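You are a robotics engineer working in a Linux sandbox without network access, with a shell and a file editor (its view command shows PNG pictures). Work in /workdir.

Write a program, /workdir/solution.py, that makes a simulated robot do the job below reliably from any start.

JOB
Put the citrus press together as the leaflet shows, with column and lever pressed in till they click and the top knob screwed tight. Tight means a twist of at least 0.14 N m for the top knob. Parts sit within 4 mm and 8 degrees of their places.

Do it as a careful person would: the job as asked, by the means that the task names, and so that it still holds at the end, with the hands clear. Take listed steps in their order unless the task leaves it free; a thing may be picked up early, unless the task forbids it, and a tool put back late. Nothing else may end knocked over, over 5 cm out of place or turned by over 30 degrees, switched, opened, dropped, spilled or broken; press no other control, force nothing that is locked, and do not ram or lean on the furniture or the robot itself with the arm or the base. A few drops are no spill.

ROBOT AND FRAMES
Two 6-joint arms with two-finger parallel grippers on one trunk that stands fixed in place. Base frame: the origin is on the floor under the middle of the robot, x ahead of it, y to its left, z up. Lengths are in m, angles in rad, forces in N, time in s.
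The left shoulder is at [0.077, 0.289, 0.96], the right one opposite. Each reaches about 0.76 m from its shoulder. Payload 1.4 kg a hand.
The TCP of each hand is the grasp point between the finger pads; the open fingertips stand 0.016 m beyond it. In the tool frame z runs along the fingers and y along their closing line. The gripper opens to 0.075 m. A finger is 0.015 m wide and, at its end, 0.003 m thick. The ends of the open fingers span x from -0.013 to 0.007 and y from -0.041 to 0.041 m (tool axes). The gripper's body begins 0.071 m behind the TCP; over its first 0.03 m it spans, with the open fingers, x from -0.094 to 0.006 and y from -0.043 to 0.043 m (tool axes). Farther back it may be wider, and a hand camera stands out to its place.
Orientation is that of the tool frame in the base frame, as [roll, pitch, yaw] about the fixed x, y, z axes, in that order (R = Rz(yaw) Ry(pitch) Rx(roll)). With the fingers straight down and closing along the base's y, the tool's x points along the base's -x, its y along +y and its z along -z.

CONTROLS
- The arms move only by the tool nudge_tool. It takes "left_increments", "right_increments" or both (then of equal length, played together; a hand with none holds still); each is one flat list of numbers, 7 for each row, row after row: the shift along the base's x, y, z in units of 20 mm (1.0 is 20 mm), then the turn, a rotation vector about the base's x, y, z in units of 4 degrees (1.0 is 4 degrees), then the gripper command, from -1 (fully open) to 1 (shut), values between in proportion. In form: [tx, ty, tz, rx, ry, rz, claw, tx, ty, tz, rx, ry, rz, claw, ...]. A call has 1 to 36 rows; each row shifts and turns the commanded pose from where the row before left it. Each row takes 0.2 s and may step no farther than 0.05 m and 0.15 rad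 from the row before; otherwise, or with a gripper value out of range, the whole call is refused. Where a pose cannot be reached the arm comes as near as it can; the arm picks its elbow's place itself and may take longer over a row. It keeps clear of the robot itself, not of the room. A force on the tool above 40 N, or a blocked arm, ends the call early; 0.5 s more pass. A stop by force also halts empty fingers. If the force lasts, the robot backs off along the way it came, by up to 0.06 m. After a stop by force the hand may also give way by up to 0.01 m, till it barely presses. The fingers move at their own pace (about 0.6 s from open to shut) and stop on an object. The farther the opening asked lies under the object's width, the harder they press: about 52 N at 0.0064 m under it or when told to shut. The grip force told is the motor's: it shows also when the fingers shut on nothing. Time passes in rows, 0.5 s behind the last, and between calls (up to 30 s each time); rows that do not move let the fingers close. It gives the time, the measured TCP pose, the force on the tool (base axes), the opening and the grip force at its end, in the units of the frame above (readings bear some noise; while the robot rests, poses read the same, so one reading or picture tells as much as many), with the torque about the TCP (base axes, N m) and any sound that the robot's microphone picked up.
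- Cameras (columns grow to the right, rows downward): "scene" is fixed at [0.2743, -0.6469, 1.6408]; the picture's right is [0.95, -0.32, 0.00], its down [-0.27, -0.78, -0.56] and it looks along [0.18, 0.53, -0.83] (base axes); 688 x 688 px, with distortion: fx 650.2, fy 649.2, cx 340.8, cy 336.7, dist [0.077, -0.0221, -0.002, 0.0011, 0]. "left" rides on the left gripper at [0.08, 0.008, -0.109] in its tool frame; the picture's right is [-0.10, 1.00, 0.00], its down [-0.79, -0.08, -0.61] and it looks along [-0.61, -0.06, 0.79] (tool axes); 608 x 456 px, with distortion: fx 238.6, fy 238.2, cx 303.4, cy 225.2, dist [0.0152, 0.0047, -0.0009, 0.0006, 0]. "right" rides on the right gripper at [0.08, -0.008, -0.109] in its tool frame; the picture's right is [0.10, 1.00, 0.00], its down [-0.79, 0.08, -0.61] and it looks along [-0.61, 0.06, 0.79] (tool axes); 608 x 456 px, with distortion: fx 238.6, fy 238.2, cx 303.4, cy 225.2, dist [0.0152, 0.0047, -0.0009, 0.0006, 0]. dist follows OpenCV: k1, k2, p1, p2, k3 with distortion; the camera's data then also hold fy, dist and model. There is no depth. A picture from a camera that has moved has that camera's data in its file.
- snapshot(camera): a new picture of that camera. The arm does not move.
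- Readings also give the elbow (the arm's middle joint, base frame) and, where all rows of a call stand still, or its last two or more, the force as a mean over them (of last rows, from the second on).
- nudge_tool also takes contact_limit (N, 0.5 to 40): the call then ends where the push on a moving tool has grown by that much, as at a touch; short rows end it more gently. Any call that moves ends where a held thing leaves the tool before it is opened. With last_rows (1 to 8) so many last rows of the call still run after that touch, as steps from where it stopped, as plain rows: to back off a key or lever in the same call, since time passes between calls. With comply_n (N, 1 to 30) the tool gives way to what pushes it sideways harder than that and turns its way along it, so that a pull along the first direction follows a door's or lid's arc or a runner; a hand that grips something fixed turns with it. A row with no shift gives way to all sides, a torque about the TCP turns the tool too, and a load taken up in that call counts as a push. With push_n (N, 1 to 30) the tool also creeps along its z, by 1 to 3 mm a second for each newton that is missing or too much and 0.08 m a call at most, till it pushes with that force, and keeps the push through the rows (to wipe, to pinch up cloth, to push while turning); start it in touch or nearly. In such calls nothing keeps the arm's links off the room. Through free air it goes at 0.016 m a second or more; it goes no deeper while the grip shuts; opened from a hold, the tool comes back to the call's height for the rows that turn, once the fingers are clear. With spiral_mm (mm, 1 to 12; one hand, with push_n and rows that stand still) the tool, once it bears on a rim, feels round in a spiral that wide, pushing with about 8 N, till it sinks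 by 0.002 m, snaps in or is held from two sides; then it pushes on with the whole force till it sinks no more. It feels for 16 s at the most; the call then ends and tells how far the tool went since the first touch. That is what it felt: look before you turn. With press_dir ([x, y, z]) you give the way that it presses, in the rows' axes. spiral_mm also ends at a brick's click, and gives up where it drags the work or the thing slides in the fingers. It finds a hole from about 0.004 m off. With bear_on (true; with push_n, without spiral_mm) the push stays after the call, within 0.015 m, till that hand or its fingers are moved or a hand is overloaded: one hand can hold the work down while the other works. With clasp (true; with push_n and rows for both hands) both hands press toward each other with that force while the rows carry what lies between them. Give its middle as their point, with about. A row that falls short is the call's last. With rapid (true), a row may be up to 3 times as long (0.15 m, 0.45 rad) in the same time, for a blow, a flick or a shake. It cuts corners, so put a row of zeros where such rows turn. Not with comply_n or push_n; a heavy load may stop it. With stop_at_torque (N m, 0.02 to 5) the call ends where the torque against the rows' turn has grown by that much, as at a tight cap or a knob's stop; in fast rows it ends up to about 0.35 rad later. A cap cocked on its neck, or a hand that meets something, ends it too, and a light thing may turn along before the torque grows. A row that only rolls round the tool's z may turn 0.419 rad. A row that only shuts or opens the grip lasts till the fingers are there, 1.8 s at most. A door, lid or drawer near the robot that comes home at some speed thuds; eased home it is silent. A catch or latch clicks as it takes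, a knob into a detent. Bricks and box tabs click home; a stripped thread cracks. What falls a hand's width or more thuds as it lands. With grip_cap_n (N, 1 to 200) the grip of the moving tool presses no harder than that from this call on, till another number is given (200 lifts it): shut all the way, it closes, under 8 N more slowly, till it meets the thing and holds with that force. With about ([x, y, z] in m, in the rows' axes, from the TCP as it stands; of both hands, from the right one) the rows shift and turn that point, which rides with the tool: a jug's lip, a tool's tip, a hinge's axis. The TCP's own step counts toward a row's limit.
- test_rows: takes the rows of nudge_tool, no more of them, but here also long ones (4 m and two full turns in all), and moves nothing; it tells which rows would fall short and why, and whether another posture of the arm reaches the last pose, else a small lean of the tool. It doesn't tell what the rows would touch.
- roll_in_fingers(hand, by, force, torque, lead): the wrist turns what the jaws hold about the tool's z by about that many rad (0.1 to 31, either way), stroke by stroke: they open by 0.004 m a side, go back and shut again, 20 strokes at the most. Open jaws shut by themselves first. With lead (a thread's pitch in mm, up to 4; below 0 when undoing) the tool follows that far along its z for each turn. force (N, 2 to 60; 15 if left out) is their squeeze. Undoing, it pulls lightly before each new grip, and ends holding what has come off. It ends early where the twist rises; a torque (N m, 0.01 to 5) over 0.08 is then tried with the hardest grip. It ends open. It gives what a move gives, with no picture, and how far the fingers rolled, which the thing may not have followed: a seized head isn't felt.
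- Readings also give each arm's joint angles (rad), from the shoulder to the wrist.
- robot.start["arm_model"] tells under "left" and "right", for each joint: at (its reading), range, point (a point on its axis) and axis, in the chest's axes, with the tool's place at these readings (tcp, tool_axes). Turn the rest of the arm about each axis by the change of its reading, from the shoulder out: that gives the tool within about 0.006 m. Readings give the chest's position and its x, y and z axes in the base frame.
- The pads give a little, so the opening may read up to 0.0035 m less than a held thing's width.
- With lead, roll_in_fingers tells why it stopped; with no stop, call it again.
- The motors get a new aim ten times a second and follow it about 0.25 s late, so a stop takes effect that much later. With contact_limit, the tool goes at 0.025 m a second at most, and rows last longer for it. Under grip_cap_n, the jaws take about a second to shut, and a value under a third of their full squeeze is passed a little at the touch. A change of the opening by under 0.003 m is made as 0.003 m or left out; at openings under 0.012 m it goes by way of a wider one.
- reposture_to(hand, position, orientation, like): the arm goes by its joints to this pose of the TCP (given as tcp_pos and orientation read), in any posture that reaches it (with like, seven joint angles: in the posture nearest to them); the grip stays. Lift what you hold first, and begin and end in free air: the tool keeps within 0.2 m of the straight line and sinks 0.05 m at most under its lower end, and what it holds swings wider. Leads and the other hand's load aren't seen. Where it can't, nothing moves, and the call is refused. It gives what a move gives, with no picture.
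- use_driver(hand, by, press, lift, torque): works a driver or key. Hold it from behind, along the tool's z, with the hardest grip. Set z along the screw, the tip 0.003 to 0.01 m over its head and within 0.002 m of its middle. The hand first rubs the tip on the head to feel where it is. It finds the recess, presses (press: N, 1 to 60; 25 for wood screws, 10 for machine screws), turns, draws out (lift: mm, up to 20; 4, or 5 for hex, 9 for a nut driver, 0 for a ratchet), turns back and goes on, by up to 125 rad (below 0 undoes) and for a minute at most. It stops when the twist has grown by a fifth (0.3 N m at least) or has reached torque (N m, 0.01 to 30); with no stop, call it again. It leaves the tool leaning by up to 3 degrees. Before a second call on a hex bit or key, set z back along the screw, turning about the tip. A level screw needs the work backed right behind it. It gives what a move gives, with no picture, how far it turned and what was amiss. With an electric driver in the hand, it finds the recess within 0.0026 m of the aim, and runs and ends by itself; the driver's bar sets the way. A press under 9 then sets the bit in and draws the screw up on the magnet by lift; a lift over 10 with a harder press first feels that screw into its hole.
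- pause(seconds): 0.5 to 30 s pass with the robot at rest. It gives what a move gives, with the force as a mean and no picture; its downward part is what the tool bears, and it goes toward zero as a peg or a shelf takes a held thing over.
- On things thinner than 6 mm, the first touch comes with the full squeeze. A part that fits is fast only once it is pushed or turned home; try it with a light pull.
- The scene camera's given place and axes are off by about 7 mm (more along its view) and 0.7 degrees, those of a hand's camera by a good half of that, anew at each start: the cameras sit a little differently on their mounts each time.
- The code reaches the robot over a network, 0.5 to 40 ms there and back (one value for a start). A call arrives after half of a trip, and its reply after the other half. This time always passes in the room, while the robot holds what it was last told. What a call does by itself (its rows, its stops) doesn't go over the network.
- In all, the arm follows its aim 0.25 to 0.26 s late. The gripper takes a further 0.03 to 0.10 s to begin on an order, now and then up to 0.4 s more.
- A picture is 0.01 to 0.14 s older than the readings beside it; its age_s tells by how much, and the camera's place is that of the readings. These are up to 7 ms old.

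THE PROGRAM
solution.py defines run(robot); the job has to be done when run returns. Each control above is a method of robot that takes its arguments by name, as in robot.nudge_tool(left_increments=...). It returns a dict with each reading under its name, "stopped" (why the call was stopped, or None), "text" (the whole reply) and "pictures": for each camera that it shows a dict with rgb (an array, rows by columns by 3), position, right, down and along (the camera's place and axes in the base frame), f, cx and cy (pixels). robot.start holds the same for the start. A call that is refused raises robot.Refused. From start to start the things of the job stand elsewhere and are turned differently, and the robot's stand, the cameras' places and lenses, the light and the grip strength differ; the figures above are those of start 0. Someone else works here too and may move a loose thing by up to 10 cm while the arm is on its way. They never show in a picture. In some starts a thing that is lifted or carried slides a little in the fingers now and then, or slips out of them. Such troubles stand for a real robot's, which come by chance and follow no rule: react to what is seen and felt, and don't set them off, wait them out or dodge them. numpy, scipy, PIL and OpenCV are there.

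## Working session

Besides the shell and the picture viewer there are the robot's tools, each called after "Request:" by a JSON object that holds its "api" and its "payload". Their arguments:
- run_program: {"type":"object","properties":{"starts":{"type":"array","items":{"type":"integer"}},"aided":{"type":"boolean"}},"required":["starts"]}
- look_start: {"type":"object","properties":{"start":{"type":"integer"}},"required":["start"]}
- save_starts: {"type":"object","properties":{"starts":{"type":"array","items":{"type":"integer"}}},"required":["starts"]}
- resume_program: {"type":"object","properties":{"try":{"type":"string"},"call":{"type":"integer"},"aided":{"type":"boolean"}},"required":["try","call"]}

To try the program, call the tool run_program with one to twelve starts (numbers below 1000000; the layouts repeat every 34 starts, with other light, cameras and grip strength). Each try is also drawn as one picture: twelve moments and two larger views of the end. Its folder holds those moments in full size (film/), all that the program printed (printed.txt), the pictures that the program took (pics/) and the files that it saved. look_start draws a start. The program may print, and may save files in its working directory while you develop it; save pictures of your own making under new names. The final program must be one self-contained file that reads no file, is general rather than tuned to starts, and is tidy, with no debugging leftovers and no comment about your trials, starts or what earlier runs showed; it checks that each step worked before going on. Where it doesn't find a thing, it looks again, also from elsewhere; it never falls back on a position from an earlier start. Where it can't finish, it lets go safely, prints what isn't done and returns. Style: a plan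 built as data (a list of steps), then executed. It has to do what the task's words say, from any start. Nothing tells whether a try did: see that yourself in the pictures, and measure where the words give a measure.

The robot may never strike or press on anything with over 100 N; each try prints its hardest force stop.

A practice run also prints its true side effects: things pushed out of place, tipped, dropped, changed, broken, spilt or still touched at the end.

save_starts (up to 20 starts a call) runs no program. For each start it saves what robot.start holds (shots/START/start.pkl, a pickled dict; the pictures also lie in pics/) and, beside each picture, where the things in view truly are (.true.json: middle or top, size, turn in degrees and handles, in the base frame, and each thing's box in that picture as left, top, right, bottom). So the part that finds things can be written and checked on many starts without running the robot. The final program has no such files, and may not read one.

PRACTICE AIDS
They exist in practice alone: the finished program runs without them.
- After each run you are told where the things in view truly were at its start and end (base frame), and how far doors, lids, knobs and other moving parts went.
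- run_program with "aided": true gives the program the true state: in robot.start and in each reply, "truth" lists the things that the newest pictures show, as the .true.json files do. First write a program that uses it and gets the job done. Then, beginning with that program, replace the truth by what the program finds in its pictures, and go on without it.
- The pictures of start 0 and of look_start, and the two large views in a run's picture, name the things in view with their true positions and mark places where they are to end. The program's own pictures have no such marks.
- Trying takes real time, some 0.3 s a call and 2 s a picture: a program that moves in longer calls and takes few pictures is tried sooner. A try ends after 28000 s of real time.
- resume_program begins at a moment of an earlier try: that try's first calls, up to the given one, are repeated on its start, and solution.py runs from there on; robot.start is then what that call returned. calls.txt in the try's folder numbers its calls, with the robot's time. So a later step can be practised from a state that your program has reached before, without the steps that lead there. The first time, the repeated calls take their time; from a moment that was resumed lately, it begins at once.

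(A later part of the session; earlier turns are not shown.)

View /workdir/v/a.png

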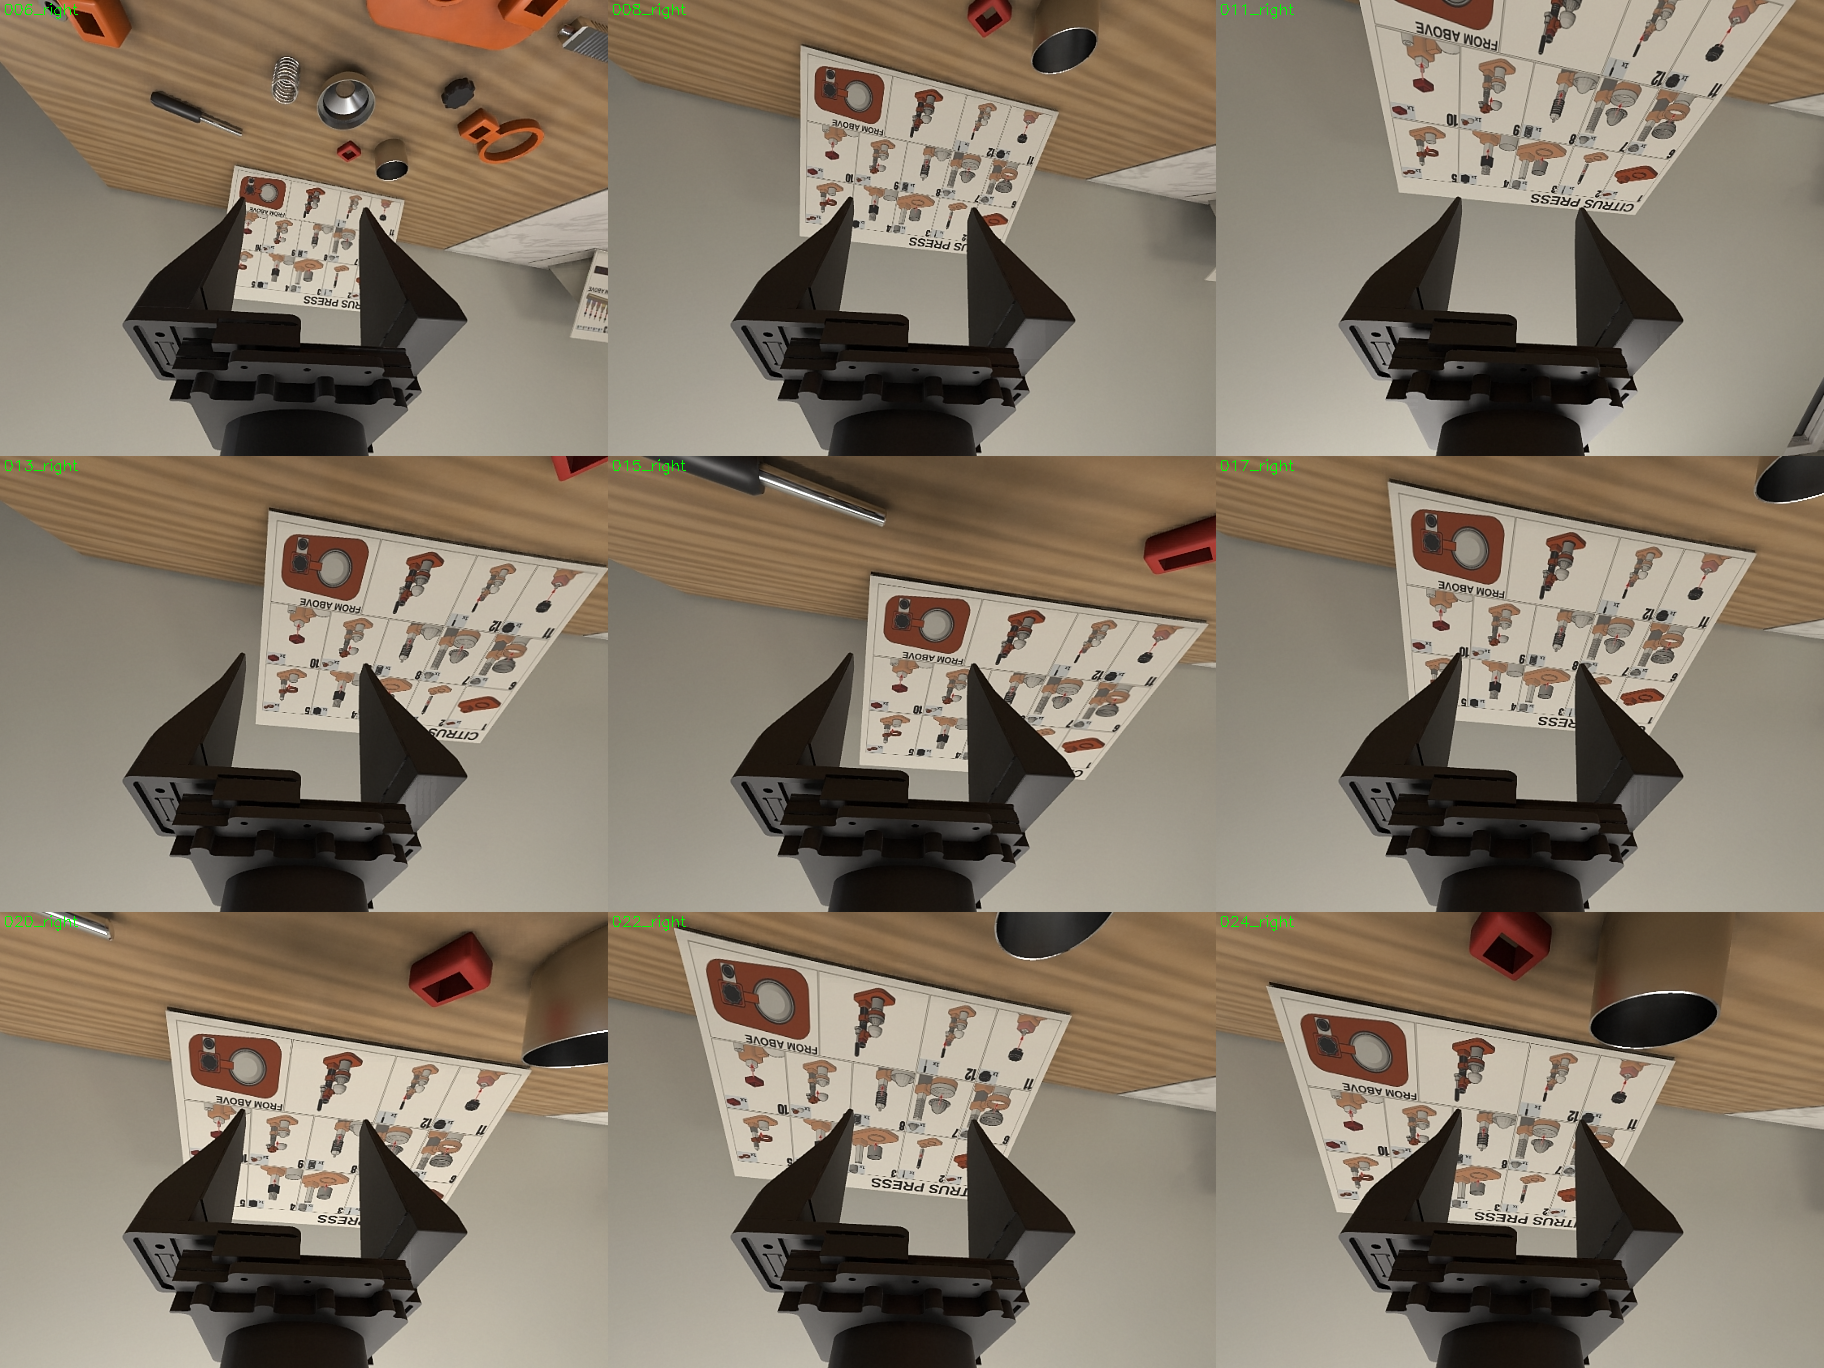

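```bash
cd /workdir; grep -l leaflet shots/*/pics/*.true.json; python3 - <<'E'
import json,glob
for f in glob.glob('shots/*/pics/*.true.json'):
    for t in json.load(open(f))['things']:
        if 'leaflet' in t['name']: print(f,t)
E
python3 - <<'E'
import json
for i in (19,26,17):
  d={}
  for c in ['scene','left','right']:
    for t in json.load(open(f'/workdir/shots/{i}/pics/000_{c}.true.json'))['things']: d[t['name']]=t
  print(i,[(n,t['centre'][:2],t['yaw']) for n,t in d.items()])
E
```

```text
shots/17/pics/000_left.true.json
shots/17/pics/000_right.true.json
shots/17/pics/000_scene.true.json
shots/19/pics/000_left.true.json
shots/19/pics/000_right.true.json
shots/19/pics/000_scene.true.json
shots/23/pics/000_left.true.json
shots/23/pics/000_right.true.json
shots/23/pics/000_scene.true.json
shots/23/pics/000_scene.true.json {'name': 'press leaflet', 'centre': [0.731, -0.232, 0.873], 'size': [0.42, 0.193, 0.265], 'yaw': -88.0, 'tilt': 0, 'foot_top_z': [0.74, 1.005], 'box': [441, 92, 698, 466]}
shots/23/pics/000_right.true.json {'name': 'press leaflet', 'centre': [0.731, -0.232, 0.873], 'size': [0.42, 0.193, 0.265], 'yaw': -88.0, 'tilt': 0, 'foot_top_z': [0.74, 1.005], 'box': [123, 269, 399, 461]}
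shots/23/pics/000_left.true.json {'name': 'press leaflet', 'centre': [0.731, -0.232, 0.873], 'size': [0.42, 0.193, 0.265], 'yaw': -88.0, 'tilt': 0, 'foot_top_z': [0.74, 1.005], 'box': [28, 298, 277, 466]}
shots/17/pics/000_scene.true.json {'name': 'press leaflet', 'centre': [0.675, -0.23, 0.873], 'size': [0.42, 0.193, 0.265], 'yaw': -88.0, 'tilt': 0, 'foot_top_z': [0.74, 1.005], 'box': [444, 12, 699, 385]}
shots/17/pics/000_right.true.json {'name': 'press leaflet', 'centre': [0.675, -0.23, 0.873], 'size': [0.42, 0.193, 0.265], 'yaw': -88.0, 'tilt': 0, 'foot_top_z': [0.74, 1.005], 'box': [125, 248, 412, 458]}
shots/17/pics/000_left.true.json {'name': 'press leaflet', 'centre': [0.675, -0.23, 0.873], 'size': [0.42, 0.193, 0.265], 'yaw': -88.0, 'tilt': 0, 'foot_top_z': [0.74, 1.005], 'box': [13, 271, 281, 467]}
shots/19/pics/000_scene.true.json {'name': 'press leaflet', 'centre': [0.696, -0.107, 0.873], 'size': [0.42, 0.193, 0.265], 'yaw': -91.0, 'tilt': 0, 'foot_top_z': [0.74, 1.005], 'box': [374, 162, 576, 390]}
shots/19/pics/000_right.true.json {'name': 'press leaflet', 'centre': [0.696, -0.107, 0.873], 'size': [0.42, 0.193, 0.265], 'yaw': -91.0, 'tilt': 0, 'foot_top_z': [0.74, 1.005], 'box': [154, 253, 401, 444]}
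shots/19/pics/000_left.true.json {'name': 'press leaflet', 'centre': [0.696, -0.107, 0.873], 'size': [0.42, 0.193, 0.265], 'yaw': -91.0, 'tilt': 0, 'foot_top_z': [0.74, 1.005], 'box': [81, 264, 317, 450]}
19 [('press base', [0.346, -0.137], -91.0), ('juice cup', [0.516, -0.209], 11.0), ('square spacer', [0.517, 0.217], -57.0), ('ring arm', [0.407, 0.114], 86.0), ('juice funnel', [0.214, -0.313], -88.0), ('strainer cone', [0.213, -0.415], -10.0), ('return spring', [0.474, 0.015], -11.0), ('press head', [0.367, -0.4], -6.0), ('rubber buffer', [0.493, -0.074], -66.0), ('square column', [0.222, 0.11], 95.0), ('top knob', [0.377, 0.009], 57.0), ('press lever', [0.46, -0.417], -168.0), ('press leaflet', [0.696, -0.107], -91.0)]
26 [('press base', [0.388, -0.151], -96.0), ('juice cup', [0.262, -0.444], -175.0), ('square spacer', [0.37, -0.033], -89.0), ('ring arm', [0.386, 0.088], 65.0), ('juice funnel', [0.344, -0.312], -15.0), ('strainer cone', [0.63, -0.455], 86.0), ('return spring', [0.506, 0.0], 79.0), ('press head', [0.364, -0.5], 10.0), ('rubber buffer', [0.523, 0.138], 114.0), ('square column', [0.257, 0.057], 86.0), ('top knob', [0.605, -0.143], -72.0), ('press lever', [0.509, -0.406], -166.0)]
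17 [('press base', [0.367, -0.203], 27.0), ('juice cup', [0.449, -0.372], -67.0), ('square spacer', [0.204, -0.215], -161.0), ('ring arm', [0.337, 0.127], -167.0), ('juice funnel', [0.333, -0.408], -159.0), ('strainer cone', [0.215, -0.45], 13.0), ('return spring', [0.457, 0.01], -97.0), ('press head', [0.359, -0.58], 90.0), ('rubber buffer', [0.34, -0.011], -96.0), ('square column', [0.213, 0.068], 77.0), ('top knob', [0.528, -0.196], 104.0), ('press lever', [0.471, -0.496], 169.0), ('press leaflet', [0.675, -0.23], -88.0)]
```

```bash
cd /workdir; cat > dev/x0.py <<'E'
import numpy as np, time, os, pickle
from scipy.spatial.transform import Rotation as Rot
def rv(v): return Rot.from_rotvec(v).as_matrix()
def rx(a): c,s=np.cos(a),np.sin(a); return np.array([[1,0,0],[0,c,-s],[0,s,c]])
def ry(a): c,s=np.cos(a),np.sin(a); return np.array([[c,0,s],[0,1,0],[-s,0,c]])
def rz(a): c,s=np.cos(a),np.sin(a); return np.array([[c,-s,0],[s,c,0],[0,0,1]])
DOWN=np.diag([-1.,1,-1]); D=np.radians
def ori(az,tilt): return rz(D(az))@ry(-D(tilt))@DOWN
SH={'left':np.array([0.06,0.3,0.96]),'right':np.array([0.06,-0.3,0.96])}
L1=0.264; L2=np.hypot(0.245,0.06); A2=np.arctan2(0.245,0.06)
LO=np.array([-2.5,-1.53,0.035,-1.535,-1.53,-2.05]); HI=np.array([2.5,2.05,3.05,1.535,1.53,2.05])
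T0=ry(np.pi/2)
def fk(h,q):
    R=rz(q[0]); a=q[1]; b=a+q[2]-np.pi/2; ph=b+q[3]
    w=np.array([0.02+L1*np.sin(a)+L2*np.sin(b+A2)+0.074*np.cos(ph),0,L1*np.cos(a)+L2*np.cos(b+A2)-0.074*np.sin(ph)])
    Rt=R@ry(ph)@rz(q[4])@rx(q[5])@T0
    return SH[h]+R@w+Rt@[0.044,0,0.1663],Rt
def ik(h,p,R,m=0.03):
    w=np.array(p)-R@[0.044,0,0.1663]-SH[h]; q0=np.arctan2(w[1],w[0])
    M=rz(-q0)@R@T0.T; z=M[:,0]
    q4=np.arcsin(z[1]); ph=np.arctan2(-z[2],z[0])
    N=rz(-q4)@ry(-ph)@M; q5=np.arctan2(N[2,1],N[1,1])
    r=np.hypot(w[0],w[1])-0.02-0.074*np.cos(ph); v=w[2]+0.074*np.sin(ph)
    c=(r*r+v*v-L1*L1-L2*L2)/(2*L1*L2)
    if abs(c)>1: return None
    e=np.arccos(c); a=np.arctan2(r,v)-np.arctan2(L2*np.sin(e),L1+L2*np.cos(e))
    q2=e-A2+np.pi/2; q=np.array([q0,a,q2,ph-(a+q2-np.pi/2),q4,q5])
    return q if np.all(q>LO+m) and np.all(q<HI-m) else None
class Bot:
    def __init__(s,robot):
        s.robot=robot; s.r=robot.start; s.cmd={h:s.pose(h) for h in SH}; s.claw={h:-1 for h in SH}; s.log=[]
    def pose(s,h): return np.array(s.r[h+'_tcp_pos']), Rot.from_euler('xyz',s.r[h+'_orientation']).as_matrix()
    def path(s,h,P,**k):
        rows=[]; p0,R0=s.cmd[h]
        for p,R in P:
            rows.append(list((p-p0)/0.02)+list(np.degrees(Rot.from_matrix(R@R0.T).as_rotvec())/4)+[s.claw[h]]); p0,R0=p,R
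        for i in range(0,len(rows),36):
            s.r=s.robot.nudge_tool(**{h+'_increments':sum(rows[i:i+36],[])},**k)
            if s.r['stopped']: print('STOP',s.r['stopped']); s.cmd[h]=s.pose(h); return s.r
        s.cmd[h]=(p0,R0); return s.r
    def line(s,h,p,R=None,step=0.025,hold=0,**k):
        p0,R0=s.cmd[h]; R=R0 if R is None else R; p=np.array(p,float); w=Rot.from_matrix(R@R0.T).as_rotvec()
        n=int(max(1,np.ceil(max(np.linalg.norm(p-p0)/step,np.linalg.norm(w)/0.12))))
        return s.path(h,[(p0+(p-p0)*u,rv(w*u)@R0) for u in list(np.arange(1,n+1)/n)+[1]*hold],**k)
    def grip(s,h,c):
        s.claw[h]=c; return s.line(h,*s.cmd[h])
    def snap(s,c,tag=''):
        r=s.robot.snapshot(camera=c); p=r['pictures'][c]
        s.log.append(dict(cam=c,tag=tag,pic=p,truth=r.get('truth'),r={k:v for k,v in s.r.items() if k not in('pictures','truth')})); return p
    def save(s): pickle.dump(s.log,open('log.pkl','wb'))
E
cat > dev/e1.py <<'E'
def run(robot):
    b=Bot(robot); T={t['name']:t for t in robot.start['truth']}
    print(list(T))
    # leaflet
    L=np.array([0.696,-0.107,0.74]); n=np.array([-0.883,0,0.469]); up=np.array([0.469,0,0.883])
    for h,ys in (('right',(-0.16,-0.08,0)),('left',(0.16,0.08))):
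      b.line(h,b.cmd[h][0]*[1,1,0]+[0,0,1.0],ori(0,20))
      for y in ys:
        for v in (0.05,0.135,0.22):
            c=L+[-0.0965,y,0]+up*v
            R=ori(0,58); z=R[:,2]
            cam=c+n*0.16+up*0.03; p=cam-R@[0.08,0,-0.109]
            if ik(h,p,R) is None: print('no',y,v); continue
            b.line(h,p,R,hold=1); b.snap(h,f'leaf {y} {v}')
      b.line(h,[0.35,0.35*(1 if h=='left' else -1),1.0],ori(0,20))
    for name,t in T.items():
        if 'leaf' in name: continue
        c=np.array(t['centre']); h='left' if c[1]>-0.03 else 'right'; o='left' if h=='right' else 'right'
        if abs(b.cmd[o][0][1])<0.34: b.line(o,[0.35,0.4*(1 if o=='left' else -1),1.0],ori(0,20))
        az0=np.degrees(np.arctan2(*(c-SH[h])[1::-1]))
        big=max(t['size'])>0.1
        for da,tilt,off in ((0,0,10),(0,35,8),(-70,30,8),(70,30,8),(-105,-15,20),(105,-15,20),(0,-15,20)):
            R=ori(az0+da,tilt); d=R@[-np.sin(D(off)),0,np.cos(D(off))]
            for dist in np.arange(0.22 if big else 0.15,0.4,0.01):
                cam=c-d*dist; p=cam-R@[0.08,0,-0.109]
                if p[2]>0.835 and cam[2]>0.85: break
            if ik(h,p,R) is None or p[0]>0.58: print('no',name,da,tilt); continue
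            b.line(h,p,R,hold=1,step=0.04); b.snap(h,name)
        b.line(h,b.cmd[h][0]+[0,0,0.03],ori(az0,15))
    b.save()
E
cat dev/x0.py dev/e1.py > solution.py; python3 -c "
import sys; sys.path.insert(0,'dev')
from x0 import *
s=pickle.load(open('shots/0/start.pkl','rb'))
for h in SH:
    q=ik(h,s[h+'_tcp_pos'],Rot.from_euler('xyz',s[h+'_orientation']).as_matrix()); print(q,s[h+'_joint angles'],fk(h,q)[0])
"
```

```text
[-0.55327918  0.29235691  1.55431672  1.29042998 -0.00732683 -0.54970297] [0.555, 0.293, 0.0, 1.555, 1.29, 1.564, 0.552] [0.3125 0.1156 0.9635]
[-0.53268928  0.07750677  1.73362577  1.32078125 -0.02051244 -0.52921849] [-0.532, 0.079, 0.0, 1.733, 1.321, 1.59, -0.529] [ 0.2684 -0.4526  0.983 ]
```

Request:
{"api": "run_program", "payload": {"starts": [19], "aided": true}}

```text
start 19: the program ran to its end; ended at 209 s after 187 calls; force stops 0; side effects: none; picture: runs/005_start19/film.png
truly, at the start (base frame, m): press base middle [0.346, -0.137, 0.762], turned -91.0 degrees; juice cup middle [0.516, -0.209, 0.766], turned 11.0 degrees; square spacer middle [0.517, 0.217, 0.76], turned -57.0 degrees; ring arm middle [0.407, 0.114, 0.753], turned 86.0 degrees; juice funnel middle [0.214, -0.313, 0.761], turned -88.0 degrees; strainer cone middle [0.213, -0.415, 0.76], turned -10.0 degrees; return spring middle [0.474, 0.015, 0.764], turned -11.0 degrees; press head middle [0.367, -0.4, 0.762], turned -6.0 degrees; rubber buffer middle [0.493, -0.074, 0.748], turned -66.0 degrees; square column middle [0.222, 0.11, 0.75], turned 95.0 degrees; top knob middle [0.377, 0.009, 0.752], turned 57.0 degrees; press lever middle [0.46, -0.417, 0.751], turned -168.0 degrees; press leaflet middle [0.696, -0.107, 0.873],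 turned -91.0 degrees
truly, at the end (base frame, m): press base middle [0.346, -0.137, 0.762], turned -91.0 degrees; juice cup middle [0.516, -0.209, 0.766], turned 11.0 degrees; square spacer middle [0.517, 0.217, 0.76], turned -57.0 degrees; ring arm middle [0.407, 0.114, 0.753], turned 86.0 degrees; juice funnel middle [0.214, -0.313, 0.761], turned -88.0 degrees; strainer cone middle [0.213, -0.415, 0.76], turned -10.0 degrees; return spring middle [0.474, 0.015, 0.764], turned -11.0 degrees; press head middle [0.367, -0.4, 0.762], turned -6.0 degrees; rubber buffer middle [0.493, -0.074, 0.748], turned -66.0 degrees; square column middle [0.222, 0.11, 0.75], turned 95.0 degrees; top knob middle [0.377, 0.009, 0.752], turned 57.0 degrees; press lever middle [0.46, -0.417, 0.751], turned -168.0 degrees
['press base', 'juice cup', 'square spacer', 'ring arm', 'juice funnel', 'strainer cone', 'return spring', 'press head', 'rubber buffer', 'square column', 'top knob', 'press lever', 'press leaflet']
no -0.08 0.22
no 0 0.22
no 0.16 0.22
no 0.08 0.135
no 0.08 0.22
no juice cup 0 0
no juice cup 0 -15
no square spacer 0 0
no square spacer 0 -15
no ring arm 0 -15
no return spring 0 0
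no return spring 0 -15
no rubber buffer 0 0
no rubber buffer 0 -15
no top knob 0 -15
no press lever 0 -15
```

```bash
cd /workdir; python3 - <<'E'
import pickle,cv2,numpy as np
L=pickle.load(open('runs/005_start19/log.pkl','rb'))
print([(i,l['tag']) for i,l in enumerate(L)])
ims=[l['pic']['rgb'][::-1,::-1,::-1] for l in L if l['tag'].startswith('leaf')]
ims=[cv2.resize(i[180:456,60:548],None,fx=2,fy=2,interpolation=cv2.INTER_CUBIC) for i in ims]
cv2.imwrite('v/a.png',np.vstack([np.hstack(ims[i:i+2]) for i in (1,3,5)]))
E
```

```text
[(0, 'leaf -0.16 0.05'), (1, 'leaf -0.16 0.135'), (2, 'leaf -0.16 0.22'), (3, 'leaf -0.08 0.05'), (4, 'leaf -0.08 0.135'), (5, 'leaf 0 0.05'), (6, 'leaf 0 0.135'), (7, 'leaf 0.16 0.05'), (8, 'leaf 0.16 0.135'), (9, 'leaf 0.08 0.05'), (10, 'press base'), (11, 'press base'), (12, 'press base'), (13, 'press base'), (14, 'press base'), (15, 'press base'), (16, 'press base'), (17, 'juice cup'), (18, 'juice cup'), (19, 'juice cup'), (20, 'juice cup'), (21, 'juice cup'), (22, 'square spacer'), (23, 'square spacer'), (24, 'square spacer'), (25, 'square spacer'), (26, 'square spacer'), (27, 'ring arm'), (28, 'ring arm'), (29, 'ring arm'), (30, 'ring arm'), (31, 'ring arm'), (32, 'ring arm'), (33, 'juice funnel'), (34, 'juice funnel'), (35, 'juice funnel'), (36, 'juice funnel'), (37, 'juice funnel'), (38, 'juice funnel'), (39, 'juice funnel'), (40, 'strainer cone'), (41, 'strainer cone'), (42, 'strainer cone'), (43, 'strainer cone'), (44, 'strainer cone'), (45, 'strainer cone'), (46, 'strainer cone'), (47, 'return spring'), (48, 'return spring'), (49, 'return spring'), (50, 'return spring'), (51, 'return spring'), (52, 'press head'), (53, 'press head'), (54, 'press head'), (55, 'press head'), (56, 'press head'), (57, 'press head'), (58, 'press head'),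 (59, 'rubber buffer'), (60, 'rubber buffer'), (61, 'rubber buffer'), (62, 'rubber buffer'), (63, 'rubber buffer'), (64, 'square column'), (65, 'square column'), (66, 'square column'), (67, 'square column'), (68, 'square column'), (69, 'square column'), (70, 'square column'), (71, 'top knob'), (72, 'top knob'), (73, 'top knob'), (74, 'top knob'), (75, 'top knob'), (76, 'top knob'), (77, 'press lever'), (78, 'press lever'), (79, 'press lever'), (80, 'press lever'), (81, 'press lever'), (82, 'press lever')]
```

View /workdir/v/a.png

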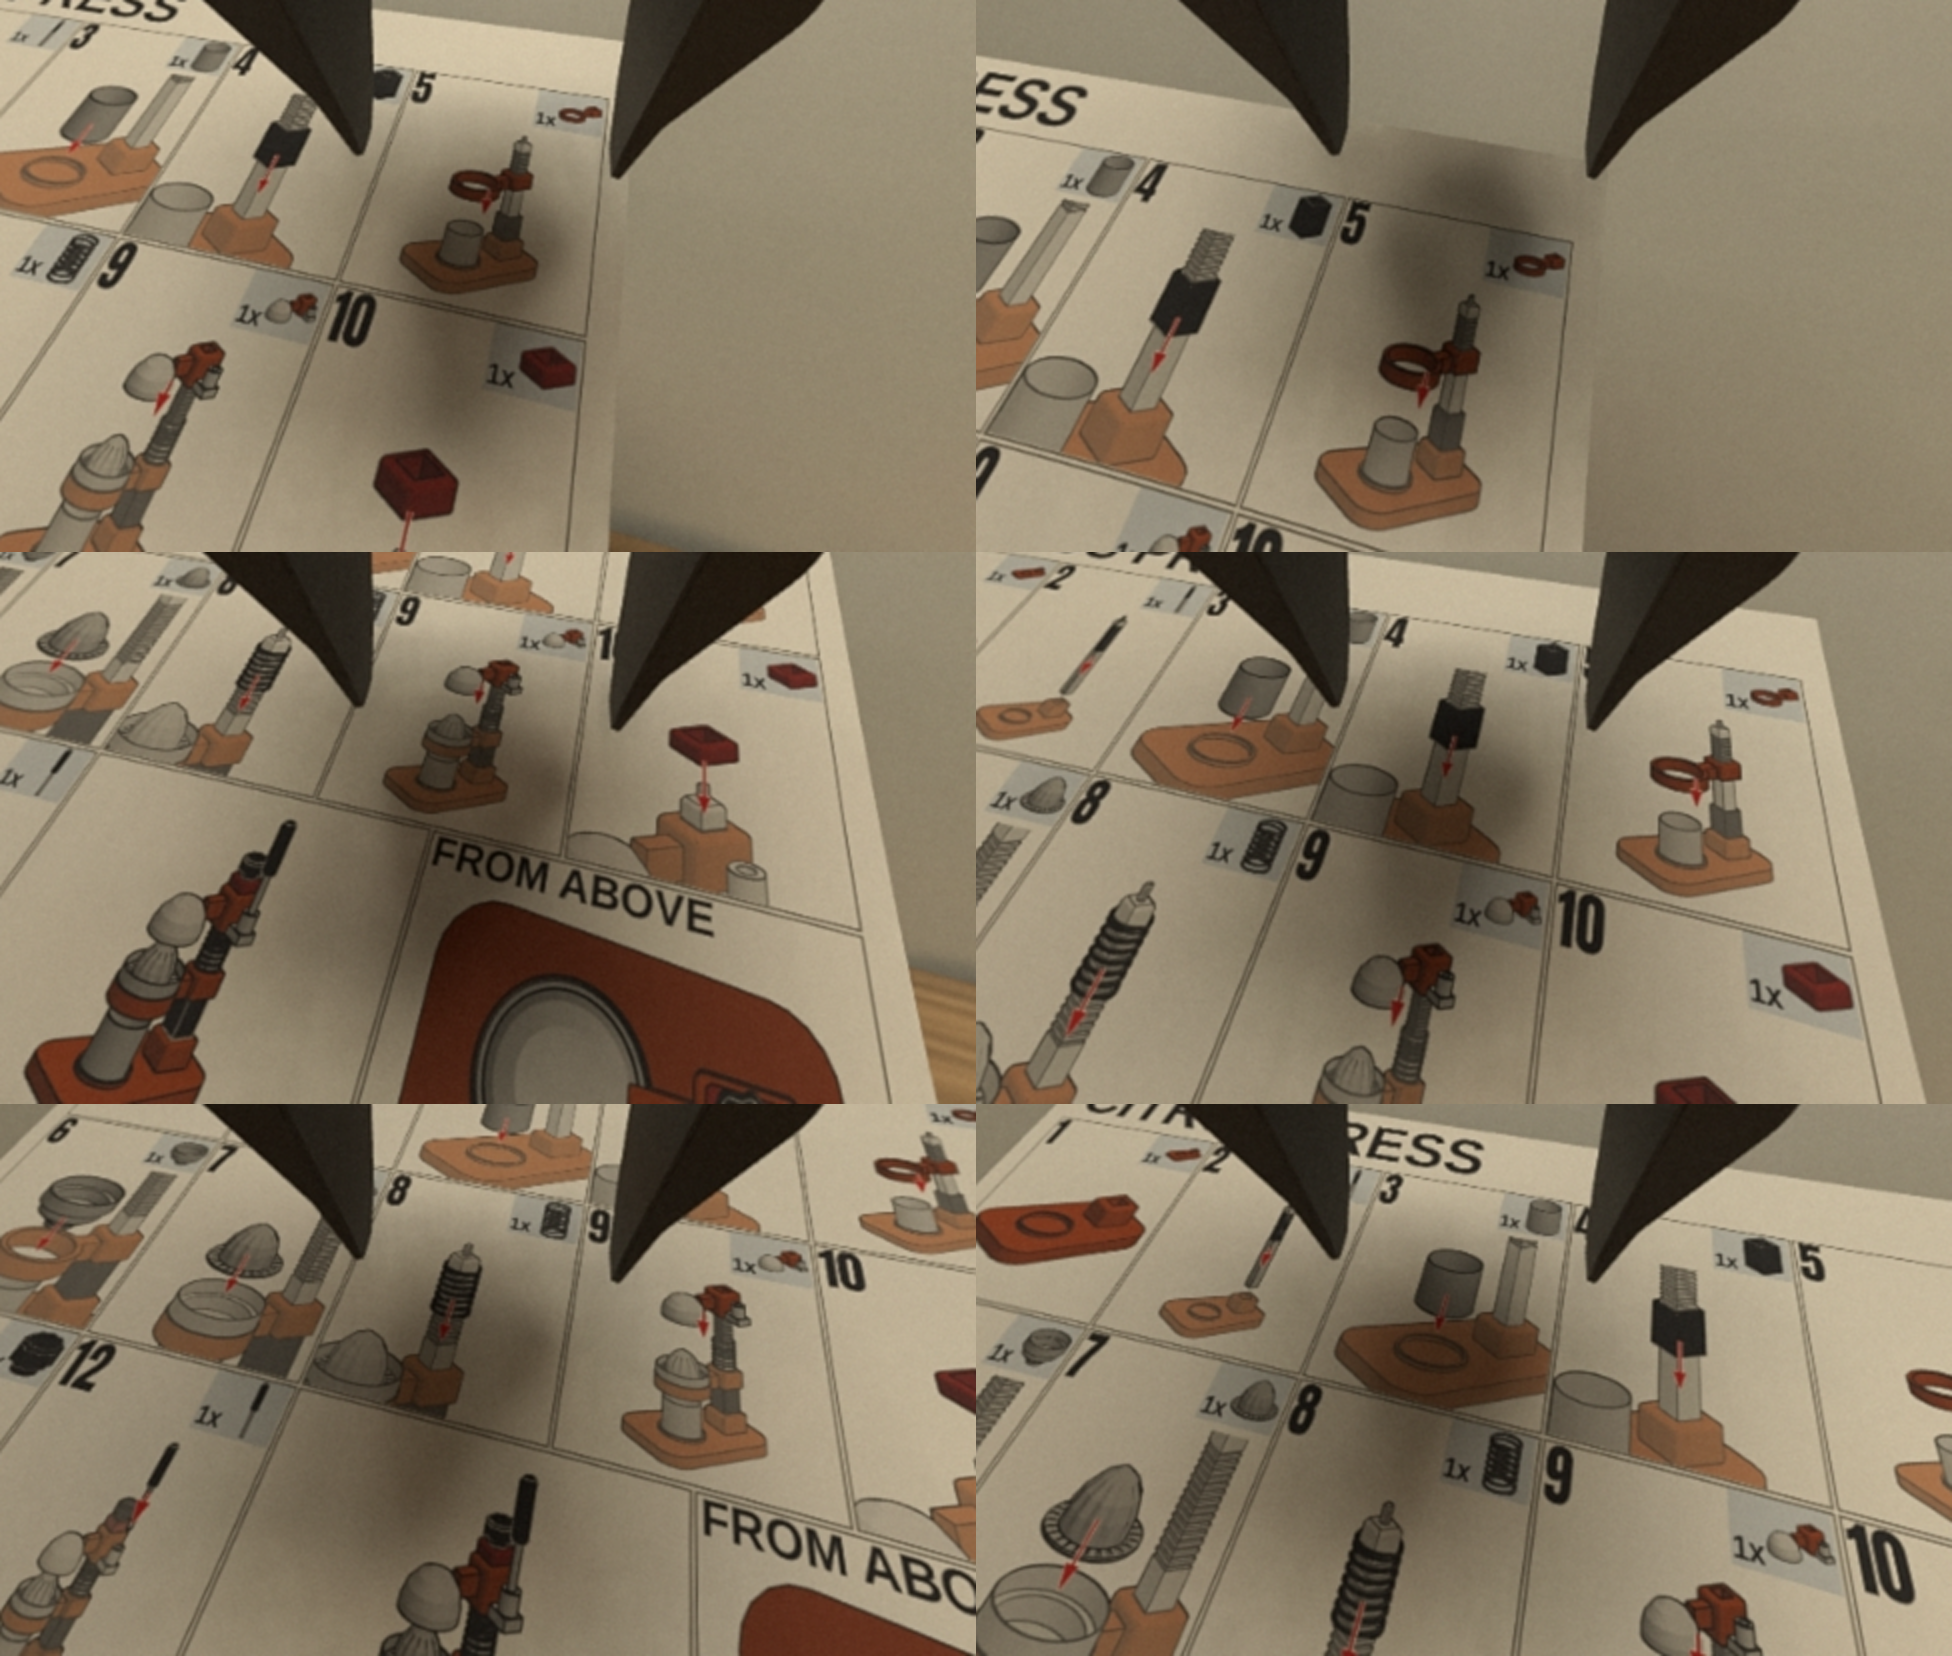

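```bash
cd /workdir; cat > dev/crops.py <<'E'
import pickle,cv2,numpy as np,sys
L=pickle.load(open(sys.argv[1]+'/log.pkl','rb')); w,h,sc,cols=int(sys.argv[2]),int(sys.argv[3]),float(sys.argv[4]),int(sys.argv[5])
ims=[]
for i in map(int,sys.argv[6:]):
    l=L[i]; t=[t for t in l['truth'] if t['name']==l['tag']][0]
    p=l['pic']; v=np.array(t['centre'])-p['position']; z=v@p['along']; u=(int(p['cx']+p['f']*(v@p['right'])/z),int(p['cy']+p['f']*(v@p['down'])/z))
    im=np.pad(p['rgb'][...,::-1],((300,300),(300,300),(0,0)))[u[1]+300-h//2:u[1]+300+h//2,u[0]+300-w//2:u[0]+300+w//2][::-1,::-1]
    im=cv2.resize(im,None,fx=sc,fy=sc,interpolation=cv2.INTER_CUBIC); cv2.putText(im,str(i),(3,14),0,0.5,(0,255,0),1); ims.append(im)
while len(ims)%cols: ims.append(ims[0]*0)
cv2.imwrite('v/a.png',np.vstack([np.hstack(ims[i:i+cols]) for i in range(0,len(ims),cols)]))
E
python3 dev/crops.py runs/005_start19 220 160 2.5 3 52 53 54 55 56 57 10 11 12 27 28 30; cp v/a.png v/b.png;  python3 dev/crops.py runs/005_start19 150 130 2.5 5 17 18 22 23 24 33 34 35 40 41 42 47 48 49 59 60 61 71 72 73
```

```text
(no output)
```

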